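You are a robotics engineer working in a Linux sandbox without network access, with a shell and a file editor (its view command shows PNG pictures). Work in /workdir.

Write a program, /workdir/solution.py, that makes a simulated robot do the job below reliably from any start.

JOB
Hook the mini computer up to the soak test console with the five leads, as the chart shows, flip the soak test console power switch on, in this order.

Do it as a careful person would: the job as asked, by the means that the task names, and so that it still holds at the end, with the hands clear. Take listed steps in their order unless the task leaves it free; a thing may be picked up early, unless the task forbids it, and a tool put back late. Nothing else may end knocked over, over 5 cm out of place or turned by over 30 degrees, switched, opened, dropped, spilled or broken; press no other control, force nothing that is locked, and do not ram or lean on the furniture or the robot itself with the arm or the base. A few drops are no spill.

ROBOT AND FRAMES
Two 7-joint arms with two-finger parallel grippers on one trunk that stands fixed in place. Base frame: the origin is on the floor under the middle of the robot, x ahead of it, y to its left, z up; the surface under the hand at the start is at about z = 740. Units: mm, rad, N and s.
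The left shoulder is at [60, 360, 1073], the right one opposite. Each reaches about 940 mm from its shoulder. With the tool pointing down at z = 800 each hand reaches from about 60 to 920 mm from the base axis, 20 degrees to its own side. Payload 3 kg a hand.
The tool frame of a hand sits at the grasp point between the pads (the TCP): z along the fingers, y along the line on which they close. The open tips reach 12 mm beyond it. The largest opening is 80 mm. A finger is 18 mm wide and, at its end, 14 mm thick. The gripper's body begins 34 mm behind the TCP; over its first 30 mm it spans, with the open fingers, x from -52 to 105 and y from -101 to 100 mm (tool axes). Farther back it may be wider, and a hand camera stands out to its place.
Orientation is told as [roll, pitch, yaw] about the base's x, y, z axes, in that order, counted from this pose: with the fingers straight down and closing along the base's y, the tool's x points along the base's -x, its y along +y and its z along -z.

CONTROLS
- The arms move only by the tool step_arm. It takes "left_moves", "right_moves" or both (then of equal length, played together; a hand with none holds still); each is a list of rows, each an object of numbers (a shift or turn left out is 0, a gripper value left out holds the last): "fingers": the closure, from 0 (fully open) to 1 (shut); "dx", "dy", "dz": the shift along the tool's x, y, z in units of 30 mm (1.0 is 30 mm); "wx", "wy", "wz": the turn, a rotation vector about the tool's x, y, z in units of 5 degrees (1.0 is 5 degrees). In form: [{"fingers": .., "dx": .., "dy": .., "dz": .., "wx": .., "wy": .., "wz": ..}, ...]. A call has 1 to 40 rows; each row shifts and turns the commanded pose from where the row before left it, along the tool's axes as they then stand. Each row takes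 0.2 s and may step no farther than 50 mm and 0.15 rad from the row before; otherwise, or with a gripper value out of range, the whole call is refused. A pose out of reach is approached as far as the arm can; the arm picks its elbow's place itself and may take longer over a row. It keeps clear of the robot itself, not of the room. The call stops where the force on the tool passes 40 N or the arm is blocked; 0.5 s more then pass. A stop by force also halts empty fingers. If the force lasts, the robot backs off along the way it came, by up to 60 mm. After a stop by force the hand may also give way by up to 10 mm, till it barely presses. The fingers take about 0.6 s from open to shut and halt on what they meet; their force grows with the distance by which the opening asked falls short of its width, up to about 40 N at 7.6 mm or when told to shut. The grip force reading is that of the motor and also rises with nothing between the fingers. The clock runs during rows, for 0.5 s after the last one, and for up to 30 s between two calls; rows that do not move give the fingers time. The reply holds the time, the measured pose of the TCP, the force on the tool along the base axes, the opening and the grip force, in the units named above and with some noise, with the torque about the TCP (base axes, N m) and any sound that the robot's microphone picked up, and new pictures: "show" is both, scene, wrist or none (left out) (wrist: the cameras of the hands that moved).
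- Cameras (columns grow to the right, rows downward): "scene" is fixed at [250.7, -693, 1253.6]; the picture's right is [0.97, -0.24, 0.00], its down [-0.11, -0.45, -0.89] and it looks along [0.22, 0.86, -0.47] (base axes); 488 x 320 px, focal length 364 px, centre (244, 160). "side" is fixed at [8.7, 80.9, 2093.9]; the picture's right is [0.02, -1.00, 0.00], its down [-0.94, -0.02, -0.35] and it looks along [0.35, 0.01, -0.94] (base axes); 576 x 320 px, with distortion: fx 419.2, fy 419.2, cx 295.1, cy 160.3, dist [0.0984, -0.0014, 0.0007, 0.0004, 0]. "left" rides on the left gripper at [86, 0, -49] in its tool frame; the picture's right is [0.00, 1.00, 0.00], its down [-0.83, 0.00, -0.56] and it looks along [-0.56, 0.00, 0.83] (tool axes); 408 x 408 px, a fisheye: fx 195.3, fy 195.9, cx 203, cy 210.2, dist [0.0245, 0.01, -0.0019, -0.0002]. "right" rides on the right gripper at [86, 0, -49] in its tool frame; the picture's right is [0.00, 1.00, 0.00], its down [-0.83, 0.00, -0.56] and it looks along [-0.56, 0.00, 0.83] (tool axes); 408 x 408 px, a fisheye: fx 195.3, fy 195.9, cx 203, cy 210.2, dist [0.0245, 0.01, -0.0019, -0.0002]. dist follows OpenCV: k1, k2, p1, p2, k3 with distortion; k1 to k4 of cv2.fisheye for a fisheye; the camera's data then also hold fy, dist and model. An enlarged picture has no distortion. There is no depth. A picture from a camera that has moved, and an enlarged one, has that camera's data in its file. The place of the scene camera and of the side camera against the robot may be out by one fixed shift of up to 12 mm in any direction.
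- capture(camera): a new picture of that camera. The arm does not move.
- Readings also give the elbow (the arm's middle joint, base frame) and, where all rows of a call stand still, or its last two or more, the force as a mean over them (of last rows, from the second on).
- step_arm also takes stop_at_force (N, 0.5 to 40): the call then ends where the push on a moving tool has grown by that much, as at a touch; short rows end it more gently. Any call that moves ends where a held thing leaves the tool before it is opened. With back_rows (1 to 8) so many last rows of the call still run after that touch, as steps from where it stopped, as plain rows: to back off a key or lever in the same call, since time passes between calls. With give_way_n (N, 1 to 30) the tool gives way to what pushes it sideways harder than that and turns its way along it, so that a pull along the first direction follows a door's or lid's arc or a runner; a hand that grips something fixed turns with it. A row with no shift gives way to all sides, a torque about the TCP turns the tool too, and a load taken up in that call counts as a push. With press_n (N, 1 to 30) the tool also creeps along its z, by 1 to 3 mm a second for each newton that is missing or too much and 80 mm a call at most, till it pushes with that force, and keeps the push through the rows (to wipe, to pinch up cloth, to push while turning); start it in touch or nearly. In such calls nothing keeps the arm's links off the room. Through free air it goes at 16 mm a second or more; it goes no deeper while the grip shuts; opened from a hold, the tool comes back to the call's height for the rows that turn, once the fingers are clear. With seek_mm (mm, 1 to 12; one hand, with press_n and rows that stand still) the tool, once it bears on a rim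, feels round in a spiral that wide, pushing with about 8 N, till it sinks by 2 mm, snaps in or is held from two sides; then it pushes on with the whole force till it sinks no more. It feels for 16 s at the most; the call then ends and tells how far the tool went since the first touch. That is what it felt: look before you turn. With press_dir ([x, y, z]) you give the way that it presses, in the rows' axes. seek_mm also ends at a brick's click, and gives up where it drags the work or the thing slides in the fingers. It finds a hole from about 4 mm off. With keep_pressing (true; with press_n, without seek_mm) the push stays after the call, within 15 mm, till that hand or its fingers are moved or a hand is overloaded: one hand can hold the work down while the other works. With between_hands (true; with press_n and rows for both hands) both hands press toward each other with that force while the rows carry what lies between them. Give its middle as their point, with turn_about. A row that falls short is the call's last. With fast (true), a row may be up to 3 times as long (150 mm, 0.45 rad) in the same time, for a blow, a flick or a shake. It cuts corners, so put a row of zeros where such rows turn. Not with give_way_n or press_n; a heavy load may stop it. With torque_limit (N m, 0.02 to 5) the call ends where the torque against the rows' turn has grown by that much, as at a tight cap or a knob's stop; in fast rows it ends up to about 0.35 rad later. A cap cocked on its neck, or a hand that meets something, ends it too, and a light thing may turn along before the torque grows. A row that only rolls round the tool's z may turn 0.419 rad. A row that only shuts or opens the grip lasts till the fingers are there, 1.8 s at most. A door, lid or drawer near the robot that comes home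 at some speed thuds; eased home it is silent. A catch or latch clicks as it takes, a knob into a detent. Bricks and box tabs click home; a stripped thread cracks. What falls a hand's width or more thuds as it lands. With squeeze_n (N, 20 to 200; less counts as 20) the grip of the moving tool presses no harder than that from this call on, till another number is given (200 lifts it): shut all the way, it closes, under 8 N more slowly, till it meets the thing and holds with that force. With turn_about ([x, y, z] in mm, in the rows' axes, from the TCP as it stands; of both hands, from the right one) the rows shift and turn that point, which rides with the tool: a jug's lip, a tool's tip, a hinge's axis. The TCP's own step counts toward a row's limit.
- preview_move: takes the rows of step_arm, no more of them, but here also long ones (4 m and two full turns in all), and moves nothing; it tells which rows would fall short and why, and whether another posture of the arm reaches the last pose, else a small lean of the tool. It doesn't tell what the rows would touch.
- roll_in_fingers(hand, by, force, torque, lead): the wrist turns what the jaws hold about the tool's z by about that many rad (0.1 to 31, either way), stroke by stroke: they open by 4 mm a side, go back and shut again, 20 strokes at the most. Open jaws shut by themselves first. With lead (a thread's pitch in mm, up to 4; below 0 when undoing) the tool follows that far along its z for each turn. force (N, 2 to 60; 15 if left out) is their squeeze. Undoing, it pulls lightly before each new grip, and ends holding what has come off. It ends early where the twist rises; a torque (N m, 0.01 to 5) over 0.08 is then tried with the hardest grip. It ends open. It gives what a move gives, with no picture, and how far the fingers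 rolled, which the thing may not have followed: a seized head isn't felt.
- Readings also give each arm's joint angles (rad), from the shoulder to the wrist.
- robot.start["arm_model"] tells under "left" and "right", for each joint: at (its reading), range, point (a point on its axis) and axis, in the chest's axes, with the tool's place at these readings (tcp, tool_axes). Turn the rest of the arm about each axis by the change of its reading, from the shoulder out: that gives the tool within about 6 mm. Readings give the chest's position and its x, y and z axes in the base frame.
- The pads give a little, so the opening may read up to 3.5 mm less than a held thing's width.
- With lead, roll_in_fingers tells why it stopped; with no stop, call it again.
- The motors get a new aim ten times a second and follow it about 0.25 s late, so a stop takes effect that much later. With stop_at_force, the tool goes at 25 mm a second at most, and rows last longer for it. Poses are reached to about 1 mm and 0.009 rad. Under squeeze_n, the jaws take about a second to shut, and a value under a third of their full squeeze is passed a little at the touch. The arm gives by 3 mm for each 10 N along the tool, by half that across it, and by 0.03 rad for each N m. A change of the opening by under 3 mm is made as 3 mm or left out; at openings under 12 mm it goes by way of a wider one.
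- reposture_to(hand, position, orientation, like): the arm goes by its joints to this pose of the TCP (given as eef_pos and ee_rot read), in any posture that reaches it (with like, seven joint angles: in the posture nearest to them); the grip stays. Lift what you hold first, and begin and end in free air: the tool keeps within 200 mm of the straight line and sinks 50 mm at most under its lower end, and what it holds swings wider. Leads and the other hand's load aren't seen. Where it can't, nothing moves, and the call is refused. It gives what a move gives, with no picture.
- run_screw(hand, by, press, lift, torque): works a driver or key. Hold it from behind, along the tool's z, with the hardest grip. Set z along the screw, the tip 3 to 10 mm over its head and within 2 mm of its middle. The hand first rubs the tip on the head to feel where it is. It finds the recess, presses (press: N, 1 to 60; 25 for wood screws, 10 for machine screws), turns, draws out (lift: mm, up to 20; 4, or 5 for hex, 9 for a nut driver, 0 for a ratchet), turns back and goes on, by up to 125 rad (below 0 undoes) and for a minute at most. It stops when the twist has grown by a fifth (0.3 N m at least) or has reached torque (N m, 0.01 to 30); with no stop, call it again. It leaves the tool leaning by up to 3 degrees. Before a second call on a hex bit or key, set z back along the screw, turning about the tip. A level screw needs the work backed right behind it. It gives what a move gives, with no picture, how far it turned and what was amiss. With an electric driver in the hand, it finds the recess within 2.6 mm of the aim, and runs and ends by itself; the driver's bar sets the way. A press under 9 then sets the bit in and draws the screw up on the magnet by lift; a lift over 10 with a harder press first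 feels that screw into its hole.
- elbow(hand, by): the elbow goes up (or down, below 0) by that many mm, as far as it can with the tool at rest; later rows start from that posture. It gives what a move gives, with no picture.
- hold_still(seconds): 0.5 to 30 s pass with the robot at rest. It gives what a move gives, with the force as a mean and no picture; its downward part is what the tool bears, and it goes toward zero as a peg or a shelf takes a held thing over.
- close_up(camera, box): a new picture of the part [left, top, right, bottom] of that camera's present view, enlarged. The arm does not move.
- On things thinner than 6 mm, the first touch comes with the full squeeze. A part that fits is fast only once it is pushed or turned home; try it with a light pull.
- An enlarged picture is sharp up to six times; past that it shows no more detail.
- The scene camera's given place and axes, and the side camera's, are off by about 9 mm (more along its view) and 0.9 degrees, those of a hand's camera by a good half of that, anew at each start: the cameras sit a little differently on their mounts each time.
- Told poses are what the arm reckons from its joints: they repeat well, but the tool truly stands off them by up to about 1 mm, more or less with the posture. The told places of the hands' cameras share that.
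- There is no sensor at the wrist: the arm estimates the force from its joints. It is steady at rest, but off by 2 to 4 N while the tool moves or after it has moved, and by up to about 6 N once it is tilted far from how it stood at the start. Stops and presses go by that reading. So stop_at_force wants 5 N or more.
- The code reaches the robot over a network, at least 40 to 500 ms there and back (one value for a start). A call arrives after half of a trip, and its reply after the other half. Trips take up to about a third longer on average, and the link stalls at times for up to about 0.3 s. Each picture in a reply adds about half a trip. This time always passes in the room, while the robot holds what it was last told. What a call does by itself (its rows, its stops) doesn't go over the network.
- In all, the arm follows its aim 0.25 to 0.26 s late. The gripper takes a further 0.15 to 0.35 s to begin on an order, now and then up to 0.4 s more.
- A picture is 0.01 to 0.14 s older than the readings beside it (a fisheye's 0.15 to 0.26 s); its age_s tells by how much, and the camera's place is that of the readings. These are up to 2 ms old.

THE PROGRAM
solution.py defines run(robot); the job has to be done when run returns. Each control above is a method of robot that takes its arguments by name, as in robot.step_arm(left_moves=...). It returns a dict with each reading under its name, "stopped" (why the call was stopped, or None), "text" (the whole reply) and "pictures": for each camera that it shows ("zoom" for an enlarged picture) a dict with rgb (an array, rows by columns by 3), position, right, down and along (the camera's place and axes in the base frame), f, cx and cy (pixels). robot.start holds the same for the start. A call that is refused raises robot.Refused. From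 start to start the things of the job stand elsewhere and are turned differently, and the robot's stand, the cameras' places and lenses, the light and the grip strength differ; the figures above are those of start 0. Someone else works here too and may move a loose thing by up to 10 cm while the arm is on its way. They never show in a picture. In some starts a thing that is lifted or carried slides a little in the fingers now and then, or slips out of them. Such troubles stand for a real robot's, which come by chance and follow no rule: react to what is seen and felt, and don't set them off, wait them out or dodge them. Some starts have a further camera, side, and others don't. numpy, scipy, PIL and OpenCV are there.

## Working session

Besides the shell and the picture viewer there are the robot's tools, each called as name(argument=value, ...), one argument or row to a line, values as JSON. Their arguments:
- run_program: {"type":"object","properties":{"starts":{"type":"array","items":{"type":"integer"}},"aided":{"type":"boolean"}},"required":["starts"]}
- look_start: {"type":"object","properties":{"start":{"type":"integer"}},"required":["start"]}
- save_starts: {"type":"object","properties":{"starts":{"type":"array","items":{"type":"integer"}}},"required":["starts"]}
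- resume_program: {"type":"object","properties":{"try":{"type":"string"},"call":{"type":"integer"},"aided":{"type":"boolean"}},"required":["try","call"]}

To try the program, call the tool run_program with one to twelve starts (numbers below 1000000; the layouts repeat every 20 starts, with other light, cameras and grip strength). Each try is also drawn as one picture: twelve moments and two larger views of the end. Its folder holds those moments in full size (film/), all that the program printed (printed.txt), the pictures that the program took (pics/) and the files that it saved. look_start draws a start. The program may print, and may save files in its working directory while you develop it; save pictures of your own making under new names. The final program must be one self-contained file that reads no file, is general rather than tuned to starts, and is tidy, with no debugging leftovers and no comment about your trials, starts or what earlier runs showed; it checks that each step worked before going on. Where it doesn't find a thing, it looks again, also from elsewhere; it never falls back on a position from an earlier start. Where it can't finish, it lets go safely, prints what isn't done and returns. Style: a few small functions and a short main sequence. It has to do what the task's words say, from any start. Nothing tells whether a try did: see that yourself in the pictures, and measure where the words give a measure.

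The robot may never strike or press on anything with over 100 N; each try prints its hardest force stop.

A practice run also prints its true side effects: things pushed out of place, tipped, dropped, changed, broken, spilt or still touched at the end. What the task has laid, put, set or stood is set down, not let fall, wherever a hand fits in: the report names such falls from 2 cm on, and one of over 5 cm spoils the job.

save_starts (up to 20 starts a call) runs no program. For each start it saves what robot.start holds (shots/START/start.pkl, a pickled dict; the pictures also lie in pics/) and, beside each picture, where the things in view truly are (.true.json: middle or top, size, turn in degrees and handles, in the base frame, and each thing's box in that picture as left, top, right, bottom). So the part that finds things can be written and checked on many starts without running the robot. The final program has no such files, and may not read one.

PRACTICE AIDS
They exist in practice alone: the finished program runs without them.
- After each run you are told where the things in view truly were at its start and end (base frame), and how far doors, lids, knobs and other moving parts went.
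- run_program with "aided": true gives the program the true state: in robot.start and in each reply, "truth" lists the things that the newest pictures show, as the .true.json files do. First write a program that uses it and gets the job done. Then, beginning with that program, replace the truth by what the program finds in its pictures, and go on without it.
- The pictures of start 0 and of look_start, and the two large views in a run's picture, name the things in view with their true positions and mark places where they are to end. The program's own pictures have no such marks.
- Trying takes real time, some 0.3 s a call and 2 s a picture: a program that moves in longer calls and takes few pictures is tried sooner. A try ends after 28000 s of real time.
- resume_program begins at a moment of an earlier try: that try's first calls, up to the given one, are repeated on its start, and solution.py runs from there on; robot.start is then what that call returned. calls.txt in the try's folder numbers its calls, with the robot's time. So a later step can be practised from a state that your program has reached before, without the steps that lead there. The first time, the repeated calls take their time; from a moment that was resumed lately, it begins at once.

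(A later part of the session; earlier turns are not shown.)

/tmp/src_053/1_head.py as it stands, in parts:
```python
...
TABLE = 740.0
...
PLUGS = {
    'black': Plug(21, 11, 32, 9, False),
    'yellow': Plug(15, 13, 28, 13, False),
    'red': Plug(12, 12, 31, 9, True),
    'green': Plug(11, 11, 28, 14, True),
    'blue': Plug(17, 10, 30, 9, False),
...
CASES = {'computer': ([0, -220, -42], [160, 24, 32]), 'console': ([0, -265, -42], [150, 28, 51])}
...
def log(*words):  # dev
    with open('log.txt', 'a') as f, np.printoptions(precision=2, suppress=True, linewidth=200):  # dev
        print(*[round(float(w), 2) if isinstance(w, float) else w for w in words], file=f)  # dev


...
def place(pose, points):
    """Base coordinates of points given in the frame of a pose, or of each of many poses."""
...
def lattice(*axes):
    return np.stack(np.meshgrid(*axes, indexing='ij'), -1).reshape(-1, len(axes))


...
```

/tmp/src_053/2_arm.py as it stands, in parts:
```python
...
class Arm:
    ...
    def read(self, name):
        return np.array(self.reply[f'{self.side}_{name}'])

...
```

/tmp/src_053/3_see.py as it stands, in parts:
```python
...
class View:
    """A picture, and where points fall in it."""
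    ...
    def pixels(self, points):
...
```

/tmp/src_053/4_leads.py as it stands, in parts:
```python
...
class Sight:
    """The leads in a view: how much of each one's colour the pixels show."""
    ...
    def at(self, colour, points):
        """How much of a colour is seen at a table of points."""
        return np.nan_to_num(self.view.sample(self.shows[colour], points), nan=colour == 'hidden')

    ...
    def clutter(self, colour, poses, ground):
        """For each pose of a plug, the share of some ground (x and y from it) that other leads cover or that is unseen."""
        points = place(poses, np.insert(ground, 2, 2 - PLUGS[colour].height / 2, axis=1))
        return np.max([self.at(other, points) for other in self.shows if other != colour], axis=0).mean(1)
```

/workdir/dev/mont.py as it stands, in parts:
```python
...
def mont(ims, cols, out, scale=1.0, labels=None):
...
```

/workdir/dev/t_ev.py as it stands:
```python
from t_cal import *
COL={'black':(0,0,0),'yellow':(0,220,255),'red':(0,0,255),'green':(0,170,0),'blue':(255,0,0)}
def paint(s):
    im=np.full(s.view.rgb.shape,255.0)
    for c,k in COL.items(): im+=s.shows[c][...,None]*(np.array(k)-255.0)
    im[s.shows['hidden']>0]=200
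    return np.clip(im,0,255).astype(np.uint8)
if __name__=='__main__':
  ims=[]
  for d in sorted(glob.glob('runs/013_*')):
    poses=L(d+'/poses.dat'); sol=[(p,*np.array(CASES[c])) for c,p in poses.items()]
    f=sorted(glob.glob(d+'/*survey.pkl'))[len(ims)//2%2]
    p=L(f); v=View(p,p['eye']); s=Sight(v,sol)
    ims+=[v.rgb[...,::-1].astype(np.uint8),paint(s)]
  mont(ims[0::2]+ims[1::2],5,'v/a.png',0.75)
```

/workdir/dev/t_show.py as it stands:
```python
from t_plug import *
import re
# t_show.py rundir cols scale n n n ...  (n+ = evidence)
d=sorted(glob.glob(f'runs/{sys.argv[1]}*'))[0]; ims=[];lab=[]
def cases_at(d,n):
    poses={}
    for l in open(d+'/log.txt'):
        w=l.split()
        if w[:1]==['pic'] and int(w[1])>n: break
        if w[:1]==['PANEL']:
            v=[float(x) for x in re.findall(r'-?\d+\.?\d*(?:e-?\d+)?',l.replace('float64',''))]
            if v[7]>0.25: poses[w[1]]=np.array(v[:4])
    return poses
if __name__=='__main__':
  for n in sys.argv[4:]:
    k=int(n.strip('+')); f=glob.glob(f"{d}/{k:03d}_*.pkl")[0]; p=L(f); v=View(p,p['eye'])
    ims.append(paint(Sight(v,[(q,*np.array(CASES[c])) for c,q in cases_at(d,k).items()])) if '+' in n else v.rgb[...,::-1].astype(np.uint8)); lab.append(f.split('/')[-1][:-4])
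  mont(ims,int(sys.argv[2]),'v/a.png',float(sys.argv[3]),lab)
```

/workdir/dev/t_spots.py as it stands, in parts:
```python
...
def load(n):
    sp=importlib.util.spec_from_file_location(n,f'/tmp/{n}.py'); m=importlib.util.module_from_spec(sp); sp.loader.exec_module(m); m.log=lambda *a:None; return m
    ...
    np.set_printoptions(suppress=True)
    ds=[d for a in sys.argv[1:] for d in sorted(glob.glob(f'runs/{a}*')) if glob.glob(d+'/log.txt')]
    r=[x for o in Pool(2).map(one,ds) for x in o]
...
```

View /workdir/v/a.png

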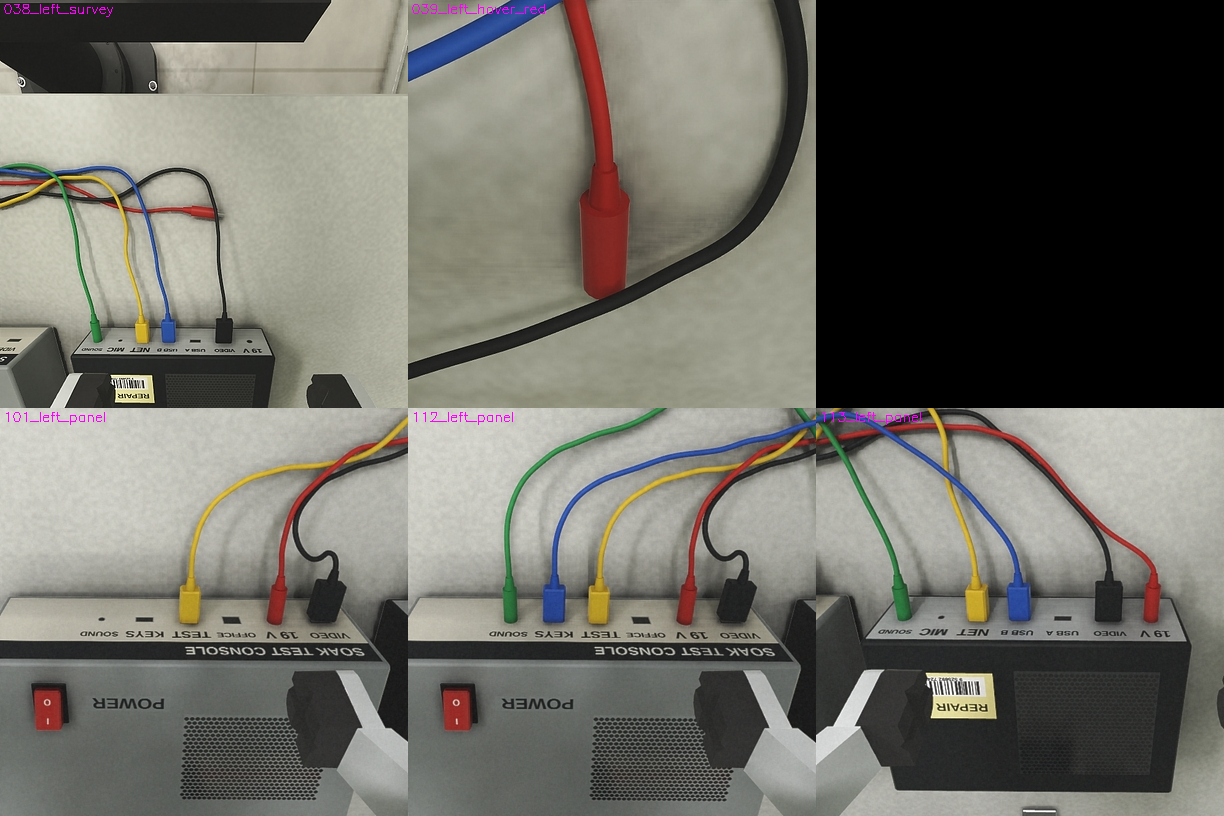

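```bash
cd /workdir; python - <<'EOF'
import glob,pickle,numpy as np
last=None
for f in sorted(glob.glob('runs/053_start199/*.pkl'))[62:]:
    p=pickle.load(open(f,'rb'))
    for t in p['truth'] or []:
        if t['name'].startswith('black') and 'plug' in t['name'] and t['centre'][1]<150:
            v=np.r_[t['centre'],t['yaw']]
            if last is None or abs(v-last).max()>0.6: print(f.split('/')[-1],v, {k:t[k] for k in t if k not in('centre','yaw','name','box','size')})
            last=v
EOF
sed -n '/STEP move yellow console 2/,/STEP rake yellow/p' runs/053_start199/log.txt | sed 's/  */ /g; s/ q \[.*\]//' | cut -c1-130 | head -50; python dev/t_show.py 053_start199 3 1.0 65 68 71 74 77 78 80 83 86
```

```text
063_left_held_black.pkl [542.  47. 780. -90.] {'tilt': 90, 'foot_top_z': [775.0, 786.0]}
064_left_panel.pkl [582.  47. 782. -90.] {'tilt': 90, 'foot_top_z': [776.0, 788.0]}
079_left_panel.pkl [580.  50. 784. -97.] {'tilt': 86, 'foot_top_z': [776.0, 791.0]}
085_left_panel.pkl [580.  50. 783. -97.] {'tilt': 88, 'foot_top_z': [776.0, 790.0]}
088_left_held_red.pkl [580.  50. 782. -97.] {'tilt': 89, 'foot_top_z': [776.0, 788.0]}
092_left_panel.pkl [580.  50. 782. -96.] {'tilt': 90, 'foot_top_z': [776.0, 788.0]}
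095_left_held_yellow.pkl [579.  49. 782. -95.] {'tilt': 90, 'foot_top_z': [776.0, 788.0]}
096_left_panel.pkl [580.  49. 782. -96.] {'tilt': 91, 'foot_top_z': [775.0, 788.0]}
098_left_panel.pkl [580.  49. 781. -96.] {'tilt': 91, 'foot_top_z': [775.0, 788.0]}
STEP move yellow console 2 892.2
 spot costs [156.54 169.62 178.98 185.97 192.21]
 offer right 0.6
 swing right [539.27 35.76 818. 0.13 0. ] 8
 way attempt 0 dist 0.95 slack 0.91 room 3.56
 r repo 897.4 [539.4 35.8 818. ] [-0. 0. 0.13] F [0. 0.5 0.2] w 80.0 
 r hold 898.5 [539.3 35.9 818.2] [ 0. -0. 0.13] F [0. 0.6 0.1] w 80.0 
 pic 78 hover_yellow
 hover yellow [-1.17 -1.36 0. ] 0.0 1.01 truly [0.27 0.24 0.5 0.01]
 r step 900.2 [539.3 35.8 818.2] [ 0. -0. 0.13] F [0. 0.6 0.1] w 22.2 
 r step 902.8 [538.6 35.1 771.5] [0. 0. 0.13] F [-0.9 -0.9 1. ] w 22.5 
 r step 904.7 [538.7 35.2 756. ] [0. 0. 0.13] F [-1. 0.1 -0.1] w 22.2 
 r step 906.3 [538.6 34.8 756.3] [0. 0. 0.13] F [-1.6 -1.5 -1.7] w 14.5 
 held yellow Grip(back=17, height=4.0, tilt=0, skew=0) 0.0 -0.5
 to [-175. -92. -35.5] -1.53 Grip(back=17, height=np.float64(4.2999999999999545), tilt=0, skew=0)
 r repo 907.3 [538.7 34.2 777.2] [-0. 0. 0.13] F [ 0.7 0.2 -1.7] w 14.5 
 r repo 908.2 [538.8 35.8 810. ] [-0. 0. 0.14] F [-1.9 -1.4 -4. ] w 14.5 
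 r repo 909.4 [539.1 26.4 811.1] [ 0. 0. -0.12] F [-3.1 1.6 -0.7] w 14.5 
 r repo 910.5 [538.6 18.1 810.8] [-0. 0.01 -0.36] F [-3.2 3.5 -2.8] w 14.5 
 r repo 911.7 [538. 9.4 810.4] [ 0. 0.01 -0.62] F [-2.2 5.8 -2.8] w 14.5 
 r repo 912.8 [537.1 2.2 810.7] [ 0.01 0.01 -0.86] F [-3.8 9.3 -5. ] w 14.5 
 r repo 914.0 [539.2 7.1 811.5] [ 0. -0.01 -0.62] F [-1.7 -2.2 0.6] w 14.5 
 r repo 915.1 [539.2 17. 811.6] [-0. 0. -0.37] F [-0.6 -1.1 -0.1] w 14.5 
 r repo 916.2 [539.8 26.8 811.3] [ 0. 0. -0.12] F [ 0.9 -0.5 -0.4] w 14.5 
 r repo 917.3 [539.2 35.4 811.2] [-0. 0. 0.13] F [-0.2 -2.9 -0.3] w 14.5 
 r repo 918.3 [538.2 36.4 787.6] [ 0.01 -0.01 0.13] F [-9.9 -0.9 19.1] w 14.5 
 r repo 919.2 [539.5 33.7 761.7] [0.01 0. 0.13] F [-3. -4.8 11.6] w 14.5 
TROUBLE a cable caught on the way
 r step 920.3 [540.7 34.3 759. ] [ 0. -0. 0.13] F [ 0.1 -4.9 13.7] w 14.5 
 r step 922.3 [539.6 34. 759.1] [ 0.01 -0. 0.13] F [-1.6 -3.1 0.8] w 23.5 
 r step 924.4 [537.7 34.1 875.5] [0. 0. 0.14] F [ 0.2 0. -1.8] w 23.5 
 offer right 0.93
 offer left 1.14
 swing right [ 370. -660. 1105. -0.77 0. ] 1
 way attempt 0 dist 2.36 slack 0.66 room 53.76
 r repo 926.1 [ 608.5 -165.9 934.4] [ 0.08 0.07 -0.1 ] F [-1.1 -0.3 -1.1] w 23.5 
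 r repo 927.9 [ 598.4 -368.1 998.6] [ 0.12 0.07 -0.32] F [ 0.7 -0.1 0.3] w 23.5 
 r repo 929.5 [ 513. -542.7 1058.4] [ 0.1 0.04 -0.53] F [-0.5 -0.8 -0.1] w 23.5 
 r repo 931.3 [ 370.2 -660.3 1105.6] [ 0. -0. -0.77] F [-1.6 0.9 -0.8] w 23.5 
 swing left [494.78 -92.77 982. 0. -0.2 ] 8
 way attempt 0 dist 1.64 slack 1.14 room 96.76
 l repo 934.4 [495.7 -91.7 982.8] [-0. 0.2 0. ] F [ 0.7 -1.2 -1.4] w 19.0 
 l step 936.8 [495.4 -92.6 981.7] [0. 0.2 0. ] F [ 0.5 -0.8 -2.5] w 79.8 
 l hold 937.9 [495.5 -92.7 981.9] [-0. 0.2 0. ] F [ 0.5 -0.9 -2.6] w 79.8 
 pic 79 panel
 fit z 783.72
PANEL console [599.79 47.6 782. -0.01] moved [1.32 0.88 0. ] 0.64298797 left
 seated black 1.0 0.0
 empty yellow 0.0 0.0
 empty red 0.0 0.0
```

View /workdir/v/a.png

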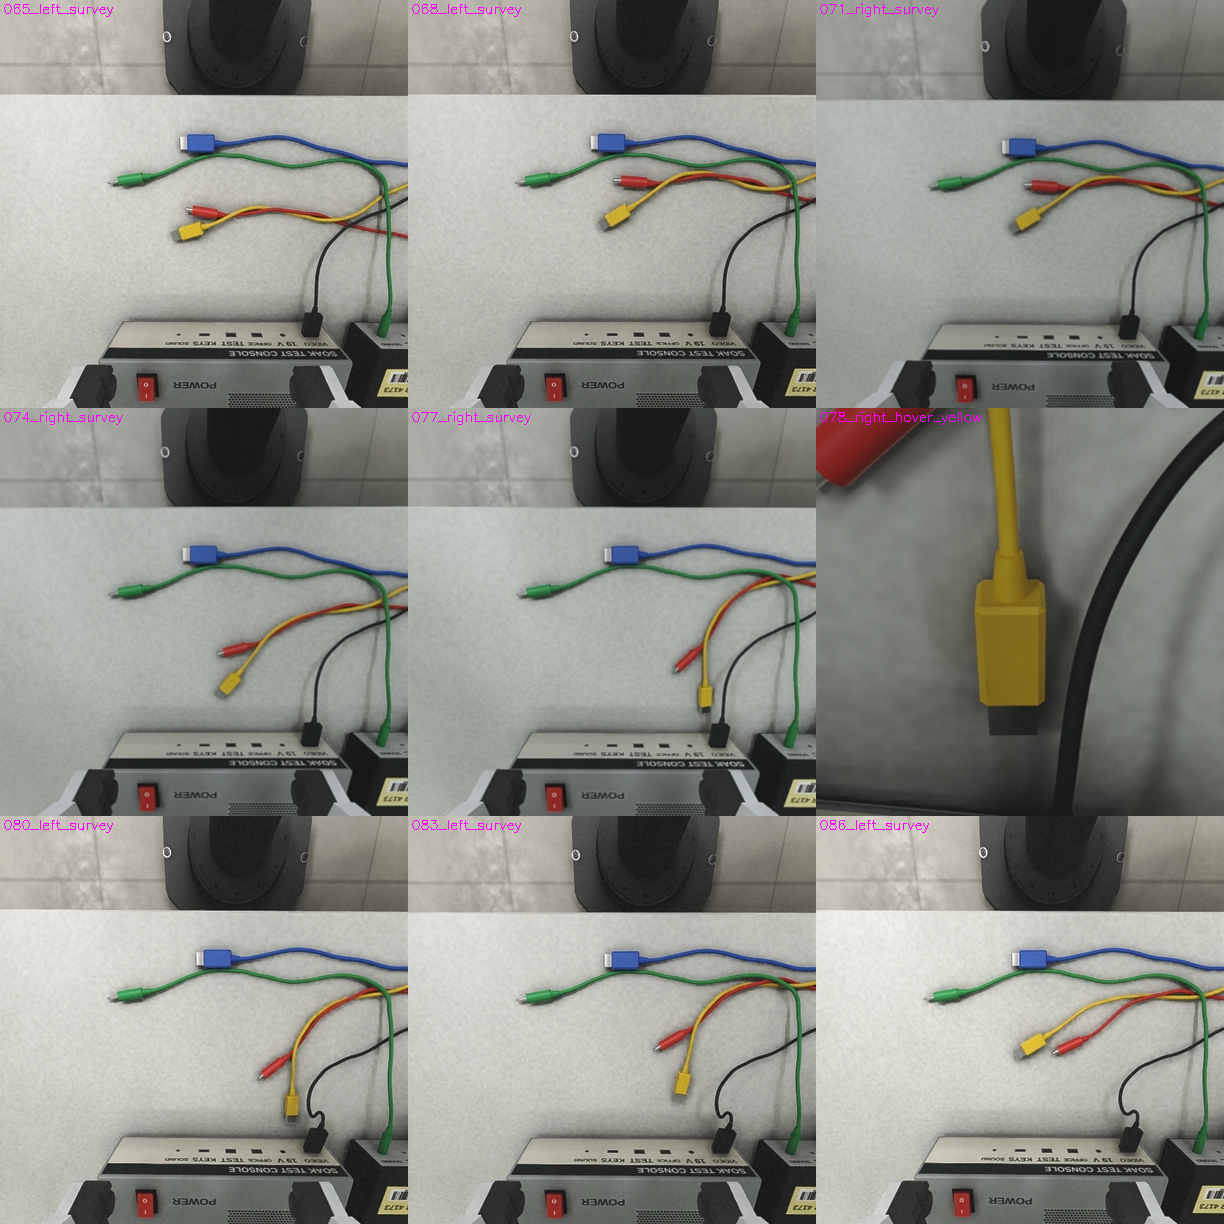

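```bash
cd /workdir; grep -v "^    [lr] repo" runs/053_start187/log.txt | grep  "STEP\|pushed\|SEEK\|TROUBLE\|socket\|seen green\|heard\|hover green\|held green\| rake \|  to " | sed 's/  */ /g' | cut -c1-150 | sed -n '/plug_in black console/,$p' | grep -v "^ [lr] "  | head -90; python dev/t_show.py 053_start187 3 1.0 70 74 75 81 85 86 100 103 106
```

```text
STEP plug_in black console 0 1120.2
 socket [ 7.27 -1.04 0. ] 0.67876333 in hand [ 0.9 0.04 3. -0. ]
 pushed 22 [-5.7 -1.39 -0.5 ] [-0.5 0.8 -0.8] []
 pushed 34 [-3.8 -1. -1.6] [-2.4 0. -1.3] []
 SEEK [10.9 -0.18 -4.3 ] 0.0], [0.0001, 0.0, 1.0]] heard: snap stops so far: 9, the hardest at 49 N stopped in row 3 (left hand): it sank and bears ag
 seen green [ 4. 108.21 0. 0.57] [-116.25 -56.31 -1.16 0.37] [-148.96 -0.23 -1.38 0.21] [ -0.34 -32.38 36.5 0. ]
STEP rake green console 0 1189.9
STEP stage red console 0 1189.9
 to [-195. -116. -36.] -1.89 Grip(back=17, height=np.float64(3.7000000000000455), tilt=0, skew=0)
 seen green [ 4.32 107.97 0. 0.57] [-117.82 -57.68 -1.25 0.35] [-126.31 -24.37 -0.82 0.22] [ -0.58 -32.02 36.5 0. ]
STEP rake green console 1 1226.4
STEP plug_in red console 0 1226.4
 socket [ 7.71 -0.92 0. ] 0.8241173 in hand [ 0.39 0.05 0. -0. ]
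 pushed 22 [ 3.59 -1.5 0.1 ] [-1.3 -1.2 -1.4] ['heard: snap']
 seen green [ 3.4 108.24 0. 0.56] [-102.37 -72.68 -1.31 0.26] [-32.65 102.04 -0.44 0.22] [ -0.25 -32.29 36.5 0. ]
STEP rake green console 2 1284.4
STEP plug_in yellow console 0 1284.4
 socket [ 9.26 -0.89 0. ] 0.57008964 in hand [ 3.73 -0.06 -1. 0. ]
 pushed 22 [-0.37 -1.55 -0.1 ] [-1.3 -2.6 -0.3] ['heard: snap']
 seen green [-94.8 -73.73 -1.28 0.67] [ 4.24 107.69 -0.02 0.56] [-152.1 58.42 -1.87 0.23] [2.59 3.12 0.5 0. ]
STEP move green console 0 1340.3
 hover green [3.07 3.03 0. ] 0.03 0.68 truly [-0.48 0.11 0.5 -0.03]
 held green Grip(back=17, height=3.34, tilt=0.33, skew=0.3) 0.0 -1.2
 to [-135. -308. -36.5] -1.62 Grip(back=17, height=np.float64(3.431104622105636), tilt=0.33, skew=0)
TROUBLE a cable caught on the way
 seen green [-90.43 -83.42 -1.03 0.64] [ 4. 109.36 -0. 0.52] [-150.2 -9.28 -1.55 0.23] [ 0.18 1.72 -0.5 0.04]
STEP move green console 1 1382.4
 hover green [2.62 1.75 0. ] 0.07 0.78 truly [-2.43 0.14 -0.5 -0.03]
 held green Grip(back=12, height=4.0, tilt=0, skew=0.3) 0.0 -1.4
 to [-130. -332. -36.5] -1.54 Grip(back=12, height=np.float64(4.2999999999999545), tilt=0, skew=0)
TROUBLE a cable caught on the way
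 seen green [ -86.22 -100.24 -0.92 0.63] [ 3.55 107.71 -0.04 0.54] [-152.41 -26.48 -1.57 0.24] [ 2.53 1.52 -0.5 -0.01]
STEP move green console 2 1423.2
 hover green [2.93 1.78 0. ] -0.01 0.78 truly [-0.39 -0.27 -0.5 0.01]
 held green Grip(back=17, height=4.0, tilt=0, skew=0.3) 0.0 -1.4
 to [-200. -300. -36.5] -1.69 Grip(back=17, height=np.float64(4.2999999999999545), tilt=0, skew=0)
TROUBLE a cable caught on the way
 seen green [ -80.46 -111.05 -0.94 0.63] [ 3.84 109.1 -0.03 0.53] [-144.75 -37.56 -1.55 0.24] [ 2.16 0.72 -0.5 -0. ]
STEP move green console 3 1455.9
 hover green [4.65 0.34 0. ] -0.01 0.78 truly [-2.5 0.37 -0.5 0. ]
TROUBLE the hand came down on something
 seen green [ -80.78 -111.89 -0.94 0.64] [ 3.76 108.07 -0.01 0.56] [-145.12 -38.51 -1.54 0.23] [3.64 2.05 0.5 0. ]
STEP move green console 4 1483.4
 hover green [4.5 1.97 0. ] 0.03 0.74 truly [-0.86 0.11 0.5 -0.02]
 held green Grip(back=32, height=4.0, tilt=0, skew=0.3) 0.0 -1.4
 to [-150. -196. -36.5] -1.56 Grip(back=32, height=np.float64(4.399999999999977), tilt=0, skew=0)
TROUBLE a cable caught on the way
 seen green [ -76.72 -109.99 -0.9 0.59] [ 4. 109.39 -0.01 0.53] [-137.56 -42.67 -1.54 0.24] [ 9.13 -0.76 -0.5 -0.04]
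STEP rake green console 3 1516.7
 rake [-87.56 -59.77 -28.16] [0. 0.1] 39.68 True 19.0
 hover green [ 9.46 -0.98 0. ] -0.04 0.83 truly [-0.34 0.2 -0.5 0. ]
 seen green [-120.18 -135.31 -1.34 0.7 ] [ 3. 109.25 -0.01 0.5 ] [-143.36 -66.65 -1.63 0.25] [-0.69 0.75 0.5 -0.04]
STEP stage blue console 0 1547.2
 to [-190. -204. -37.] -1.53 Grip(back=17, height=np.float64(4.100000000000023), tilt=0, skew=0)
 seen green [-119.65 -135.21 -1.31 0.71] [ 2.76 109.43 -0.02 0.5 ] [-142.68 -68.3 -1.62 0.25] [-0.68 0.26 0.5 -0.07]
STEP plug_in blue console 0 1579.9
 socket [8.54 0.37 0. ] 0.7575218 in hand [-0.37 0.12 0. -0. ]
 pushed 22 [ 1.43 -0.12 0.1 ] [-5.4 -1. 0.6] ['heard: snap']
 seen green [-119.99 -135.1 -1.32 0.71] [ 1.76 109.76 0.01 0.46] [-143.38 -65.71 -1.61 0.24] [-0.59 0.65 0.5 -0.06]
STEP stage green console 0 1628.7
 hover green [2.13 0.66 0. ] 0.01 0.76 truly [-2.71 0.03 0.5 -0.07]
TROUBLE the hand came down on something
 seen green [-120.57 -134.97 -1.32 0.69] [ 4.39 107.76 -0.03 0.55] [-139.42 -78.48 -1.57 0.23] [ 1.36 2.53 0.5 -0.06]
STEP plug_in green console 0 1657.8
 hover green [2.02 4.24 0. ] 0.08 0.65 truly [-0.8 -1.64 0.5 -0.14]
TROUBLE the hand came down on something
 seen green [-119.98 -135.02 -1.32 0.7 ] [ 2.99 108.67 -0.04 0.51] [-140.36 -75.24 -1.58 0.25] [-0.41 0.5 0.5 -0.06]
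STEP stage green console 1 1684.7
 hover green [ 1.6 -0.23 0. ] -0.03 0.8 truly [-2.03 0.67 0.5 -0.03]
 held green Grip(back=-3, height=4.0, tilt=0, skew=0) 0.0 -1.4
 to [-165. -140. -36.5] -1.65 Grip(back=-3, height=np.float64(4.2000000000000455), tilt=0, skew=0)
 seen green [-165.6 -137.12 -1.7 0.76] [ 2.24 109.57 -0.01 0.49] [-164.66 -68.73 -1.9 0.27] [ 0.04 0.19 -0.5 -0.01]
STEP plug_in green console 1 1714.5
 hover green [0.46 0.53 0. ] -0.04 0.76 truly [-0.4 -0.35 -0.5 0.03]
 held green Grip(back=20.5, height=1.5, tilt=0.21, skew=0) 0.0 -1.4
 socket [6.84 0.18 0. ] 0.6940403 in hand [-0.87 0.5 1. 0.01]
 pushed 22 [-11.87 -0.15 -0.6 ] [ 0.7 -1.6 -0.2] []
 pushed 34 [-3.77 -0.18 -6.2 ] [ 2.3 -1.7 -0.2] []
 SEEK [ 2.22 6.24 -8.1 ] ool went since the first touch: [0.1, 6.8, -1.5] chest position: [-0.2, -0.1, 1072.9] chest axes: [[1.0, 0.0, 0.0001], [0.0, 
 pushed 34 [-3.15 5.62 -8.7 ] [-1.4 -1.4 -1.6] []
TROUBLE the green plug did not go into the console
 seen green [-152.82 -158.91 -1.45 0.74] [ 2. 109.36 -0.01 0.5 ] [-160.8 -94.97 -2.11 0.28] [-0.58 0.71 0.5 0.01]
STEP stage green console 2 1834.6
 hover green [2.41 0.72 0. ] -0.01 0.86 truly [-2.99 -0.04 0.5 0.01]
 held green Grip(back=17, height=4.0, tilt=0, skew=0) 0.0 -1.4
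 to [-190. -156. -36.5] -1.78 Grip(back=17, height=np.float64(4.2000000000000455), tilt=0, skew=0)
 seen green [-189.69 -154.17 -1.75 0.74] [ 2.4 109.38 -0. 0.5 ] [-185.49 -103.89 -2.27 0.27] [-0.21 0.85 0.5 0. ]
STEP plug_in green console 2 1881.1
 hover green [0.21 1.62 0. ] 0.0 0.79 truly [-0.42 -0.77 0.5 0. ]
 held green Grip(back=20.5, height=1.5, tilt=0.21, skew=0) 0.0 -1.2
```

View /workdir/v/a.png

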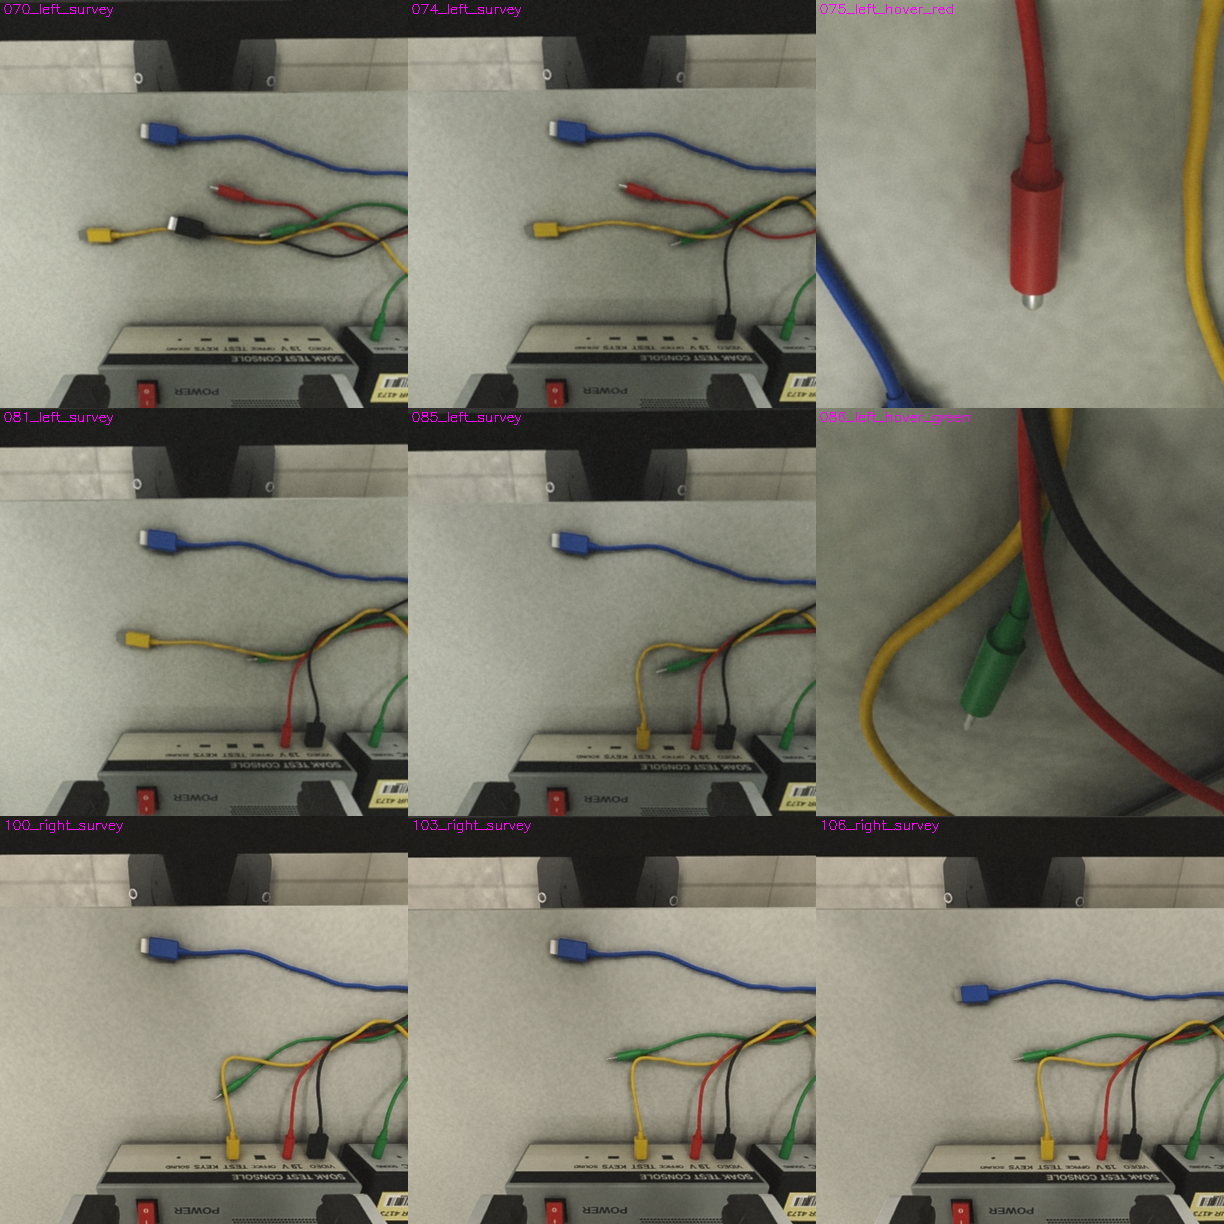

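```bash
cd /workdir; python - <<'EOF'
import glob,re,numpy as np,collections
def nums(s): return [float(x) for x in re.findall(r'-?\d+\.?\d*(?:e-?\d+)?',s.replace('float64',''))]
for b in ['046','047','050','053']:
    n=0;first=0;rows=[];firm=collections.defaultdict(list);slips=0
    for d in sorted(glob.glob(f'runs/{b}_*')):
        cur=None
        for l in open(d+'/log.txt'):
            w=l.split()
            if not w: continue
            if w[0]=='STEP': cur=dict(d=d[5:],step=w[1],c=w[2],case=w[3],seek=False,p=[]); 
            elif cur is None: continue
            elif w[0]=='hover': cur['hover']=nums(l)
            elif w[0]=='firm': firm[w[1]].append(float(w[2]))
            elif w[0]=='socket': cur['sock']=nums(l); rows.append(cur)
            elif w[0]=='SEEK': cur['seek']=True
            elif w[0]=='pushed': cur['p'].append('snap' in l)
            elif w[0]=='TROUBLE' and 'slipped' in l: slips+=1
    rows=[r for r in rows if r['p']]
    print(b,len(rows),'first push',sum(r['p'][0] for r in rows),'seek',sum(r['seek'] for r in rows),'slips',slips,{k:(min(v),max(v)) for k,v in firm.items()})
    if b in('053','046'):
      for r in rows:
        if r['seek']: print('   ',r['d'],r['c'],r['case'],'hover',r['hover'][4:],'sock',r['sock'][1],r['sock'][3:],r['p'])
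EOF
```

```text
046 121 first push 102 seek 6 slips 0 {}
    046_start124 black console hover [0.62, -4.96, -0.28, 3.5, -0.02] sock 1.3 [0.54212576, -6.3, -0.38, 4.0, -0.0] [False, False]
    046_start132 blue console hover [0.79, -3.17, 1.94, 3.0, 0.05] sock -0.78 [0.75470203, -3.1, 1.0, 3.0, 0.01] [False, False]
    046_start133 yellow computer hover [0.94, -0.88, -0.18, -0.5, -0.01] sock -0.76 [0.7233949, -0.37, 0.1, 0.0, 0.01] [False, False]
    046_start133 blue computer hover [1.02, -0.52, -0.2, 0.0, -0.02] sock -0.78 [0.80177945, -0.77, 0.06, 0.0, 0.02] [False, False]
    046_start137 black computer hover [0.79, -1.42, 0.95, 2.5, -0.07] sock 1.03 [0.8212557, -1.84, 0.37, 3.0, 0.01] [False, False, False]
    046_start139 black console hover [0.86, -0.36, -1.27, 0.5, 0.06] sock 0.51 [0.4993604, 1.4, -0.43, -3.0, -0.02] [False, False, False]
047 100 first push 92 seek 2 slips 0 {}
050 112 first push 98 seek 3 slips 1 {}
053 115 first push 96 seek 11 slips 1 {'green': (-2.0, -1.3), 'yellow': (-1.1, -0.7), 'blue': (-1.2, -0.9), 'black': (-1.2, 0.8), 'red': (-1.9, -0.8)}
    053_start182 black console hover [0.93, 2.81, -1.53, -0.5, 0.02] sock 0.86 [0.9017873, 3.41, -2.44, -1.0, -0.02] [False, False, False]
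    053_start187 black console hover [0.77, -0.77, -0.68, 3.5, -0.0] sock -1.04 [0.67876333, 0.9, 0.04, 3.0, -0.0] [False, False]
    053_start187 green console hover [0.76, -0.4, -0.35, -0.5, 0.03] sock 0.18 [0.6940403, -0.87, 0.5, 1.0, 0.01] [False, False, False]
    053_start187 green console hover [0.79, -0.42, -0.77, 0.5, 0.0] sock 0.26 [0.8077253, 1.2, 0.01, 0.0, -0.02] [False, False]
    053_start192 red computer hover [0.91, 0.8, -2.08, 0.0, -0.02] sock 7.68 [0.57715267, 0.36, 1.06, -1.0, 0.01] [False, False, False]
    053_start192 red computer hover [0.91, -0.1, -2.48, 1.0, -0.05] sock 6.98 [0.4032765, -0.48, -0.61, -1.0, -0.03] [False, False, False]
    053_start192 red computer hover [0.91, -1.72, -1.38, 1.0, -0.02] sock 7.26 [0.3873735, -0.78, 0.03, -2.0, -0.01] [False, False, False]
    053_start192 red computer hover [0.91, -1.35, -1.65, 1.0, -0.04] sock -0.82 [0.60888064, -1.4, 0.67, -2.0, -0.01] [False, False, False]
    053_start192 black console hover [0.71, -40.1, -2.22, 4.5, -3.11] sock -0.66 [0.8093397, -38.83, -0.18, 4.0, -3.14] [False, False, False]
    053_start198 black console hover [0.9, -4.74, -0.9, 3.5, 0.02] sock -0.1 [0.849783, -3.99, -0.09, 3.0, -0.0] [False, False]
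    053_start199 yellow console hover [0.89, -3.34, -1.21, 1.5, 0.02] sock -0.76 [0.54381394, -2.56, -0.17, 1.0, -0.01] [False, False, False]
```

```bash
cd /workdir; sed -n 1,30p dev/t_plug.py | cut -c1-200; cat > dev/t_over.py <<'EOF'
from t_show import *
def nums(s): return [float(x) for x in re.findall(r'-?\d+\.?\d*(?:e-?\d+)?',s.replace('float64',''))]
rows=[];ims=[];lab=[]
for d in sorted(sum([glob.glob(f'runs/{a}*') for a in sys.argv[1:]],[])):
    first=None;seen={};lines=open(d+'/log.txt').read().splitlines()
    for i,l in enumerate(lines):
        w=l.split()
        if not w: continue
        if w[0]=='pic' and w[2]=='panel': first=None;seen={}
        if w[0]=='pic' and w[2]=='survey' and first is None: first=int(w[1])
        if w[0]=='seen' and (w[1] not in seen or nums(l)[3]>seen[w[1]][3]): seen[w[1]]=nums(l)[:4]
        if w[:2]==['STEP','plug_in'] and w[2] in seen and any('hover' in x for x in lines[i:i+12]):
            c,case=w[2:4]; p=L(glob.glob(f"{d}/{first:03d}_*.pkl")[0]); v=View(p,p['eye']); cs=cases_at(d,first)
            s=Sight(v,[(q,*np.array(CASES[k])) for k,q in cs.items()]); plug=PLUGS[c]
            pose=np.r_[place(cs[case],[*seen[c][:2],0])[:2],TABLE+plug.height/2,seen[c][2]]
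            pts=place(pose[None],lattice(np.arange(-10,plug.tip+7,2),[-4,0,4],[2-plug.height/2]))
            e={o:float(s.at(o,pts).mean()) for o in PLUGS if o!=c}
            o=max(e,key=e.get); rows.append((e[o],d[5:],first,c,case,o))
            px=v.pixels(pose[:3]).astype(int); im=np.pad(v.rgb[...,::-1].astype(np.uint8),((40,40),(40,40),(0,0)))[px[1]:px[1]+80,px[0]:px[0]+80]; ims.append(im)
order=np.argsort([-r[0] for r in rows])
print(len(rows),np.round([rows[i][0] for i in order[:60]],2))
ok=[i for i in order[:48] if ims[i].shape==(80,80,3)]
mont([cv2.resize(ims[i],(160,160)) for i in ok],8,'v/a.png',1.0,[f'{rows[i][0]:.2f} {rows[i][3][:3]} {rows[i][5][:3]}' for i in ok])
EOF
python dev/t_over.py 053 046
```

```text
from t_ev import *
def tplugs(truth,c):
    out=[]
    for t in truth:
        if t['name'].startswith(c) and 'plug' in t['name'] and t['centre'][2]<775:
            h=(np.radians(t['yaw'])+1.5*np.pi)%(2*np.pi)-np.pi
            out.append(shifted(np.r_[t['centre'],h],t['size'][2]/2-PLUGS[c].tip))
    return out
def wrap(a): return (a+np.pi)%(2*np.pi)-np.pi
if __name__=='__main__':
  T={c:[] for c in PLUGS}; F={c:[] for c in PLUGS}; t0=time.time()
  fs=sorted(glob.glob('runs/013*/*survey.pkl'))+sorted(glob.glob('runs/020*/*survey.pkl'))+sorted(glob.glob('runs/019*/*survey.pkl'))
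  for f in fs:
    d=f.rsplit('/',1)[0]
    if '013' in d: poses=L(d+'/poses.dat')
    else: poses={'computer':np.array([472.,372,782,0]),'console':np.array([490.,94,782,0])}
    p=L(f); v=View(p,p['eye']); s=Sight(v,[(q,*np.array(CASES[c])) for c,q in poses.items()])
    name=min(poses,key=lambda c:abs(poses[c][1]-100-p['stance'][1]))
    for c in PLUGS:
        tp=tplugs(p['truth'],c)
        for q,sc in s.plugs(c,(poses[name],(-255,-370),(40,170)),1.2*SIDE[name]):
            e=[np.r_[local(t,q[:3])[:2],np.degrees(wrap(q[3]-t[3]))] for t in tp]
            e=[x for x in e if np.hypot(*x[:2])<12 and abs(x[2])<30]
            if e: T[c].append(np.r_[e[0],sc]); sc<0.45 and print('low',f,c,e[0],round(sc,2))
            else:
                F[c].append(sc)
                if sc>0.42: print('false',f,c,local(poses[name],q[:3]),round(q[3],2),round(sc,2))
  print(len(fs),time.time()-t0)
  for c in PLUGS: print(c,len(T[c]),'mean',np.mean(T[c],0),'sd',np.std(T[c],0),'low',np.sort(np.array(T[c])[:,3])[:4],'false',np.sort(F[c])[-3:])
255 [0.23 0.21 0.2  0.16 0.16 0.15 0.14 0.14 0.14 0.14 0.13 0.13 0.13 0.12 0.12 0.11 0.11 0.1  0.1  0.1  0.1  0.1  0.1  0.09 0.09 0.09 0.09 0.09 0.09 0.09 0.09 0.08 0.08 0.08 0.08 0.08 0.07 0.07 0.07
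 0.07 0.07 0.07 0.07 0.07 0.07 0.07 0.07 0.07 0.07 0.07 0.07 0.07 0.06 0.06 0.06 0.06 0.06 0.06 0.06 0.06]
```

View /workdir/v/a.png

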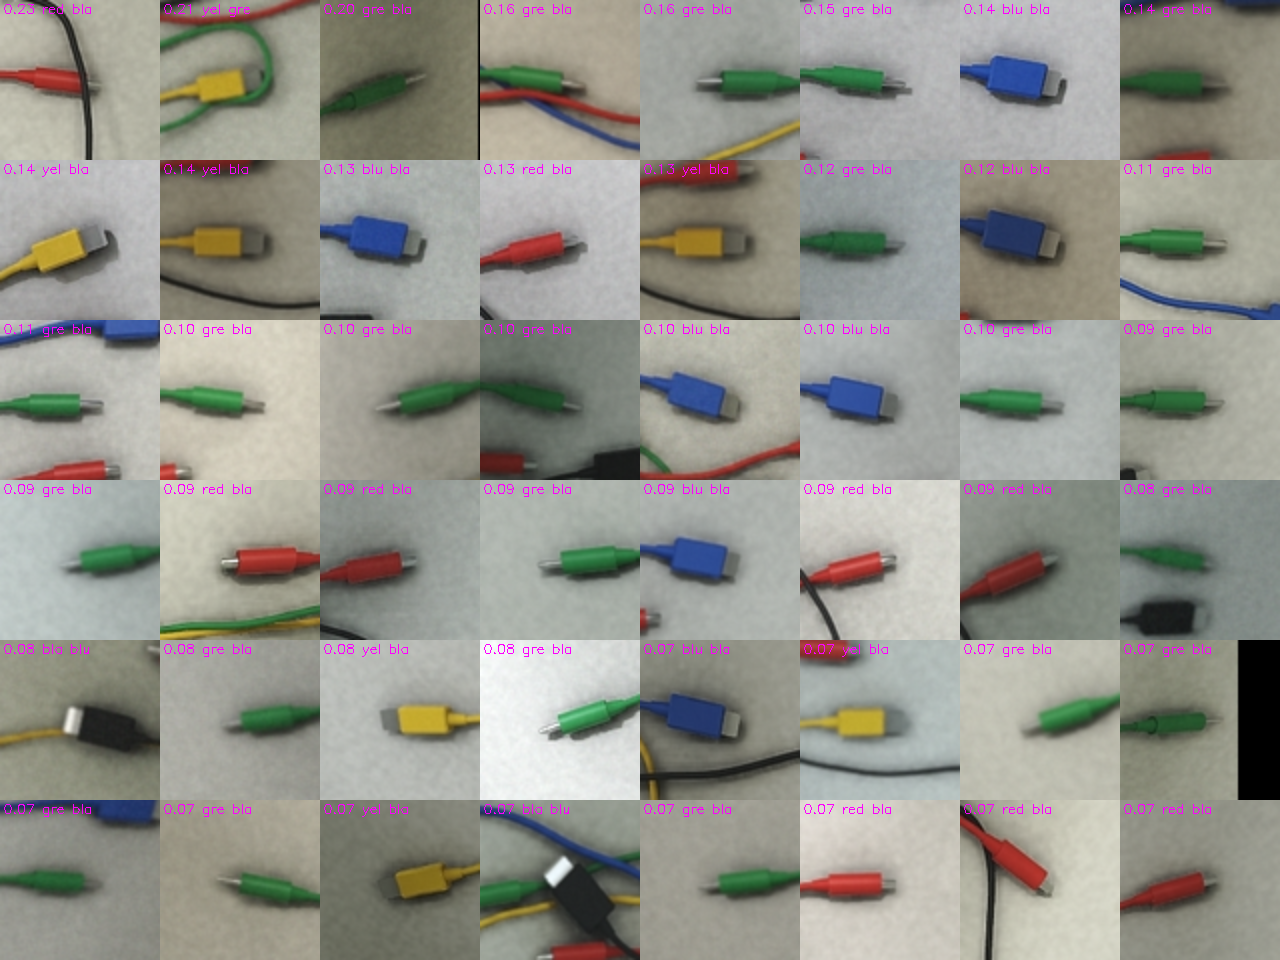

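```bash
cd /workdir; python - <<'EOF'
s=open('dev/t_over.py').read()
a=s.index("            pts=place"); b=s.index("            px=v.pixels")
s=s[:a]+"""            e=min(s.clutter(c,pose[None],lattice(np.arange(-14,plug.tip+5,2),side*(plug.width/2+np.array([4,7]))))[0] for side in (-1,1))
            rows.append((e,d[5:],first,c,case,d[-3:]))
"""+s[b:]
s=s.replace('order[:48]','order[:16]').replace('order[:60]','order[:30]')
open('dev/t_over.py','w').write(s)
EOF
python dev/t_over.py 053 046 050 047
```

```text
544 [0.32 0.23 0.19 0.19 0.17 0.15 0.13 0.08 0.07 0.07 0.05 0.05 0.04 0.04 0.04 0.03 0.03 0.02 0.02 0.02 0.01 0.01 0.01 0.01 0.01 0.01 0.   0.   0.   0.  ]
```

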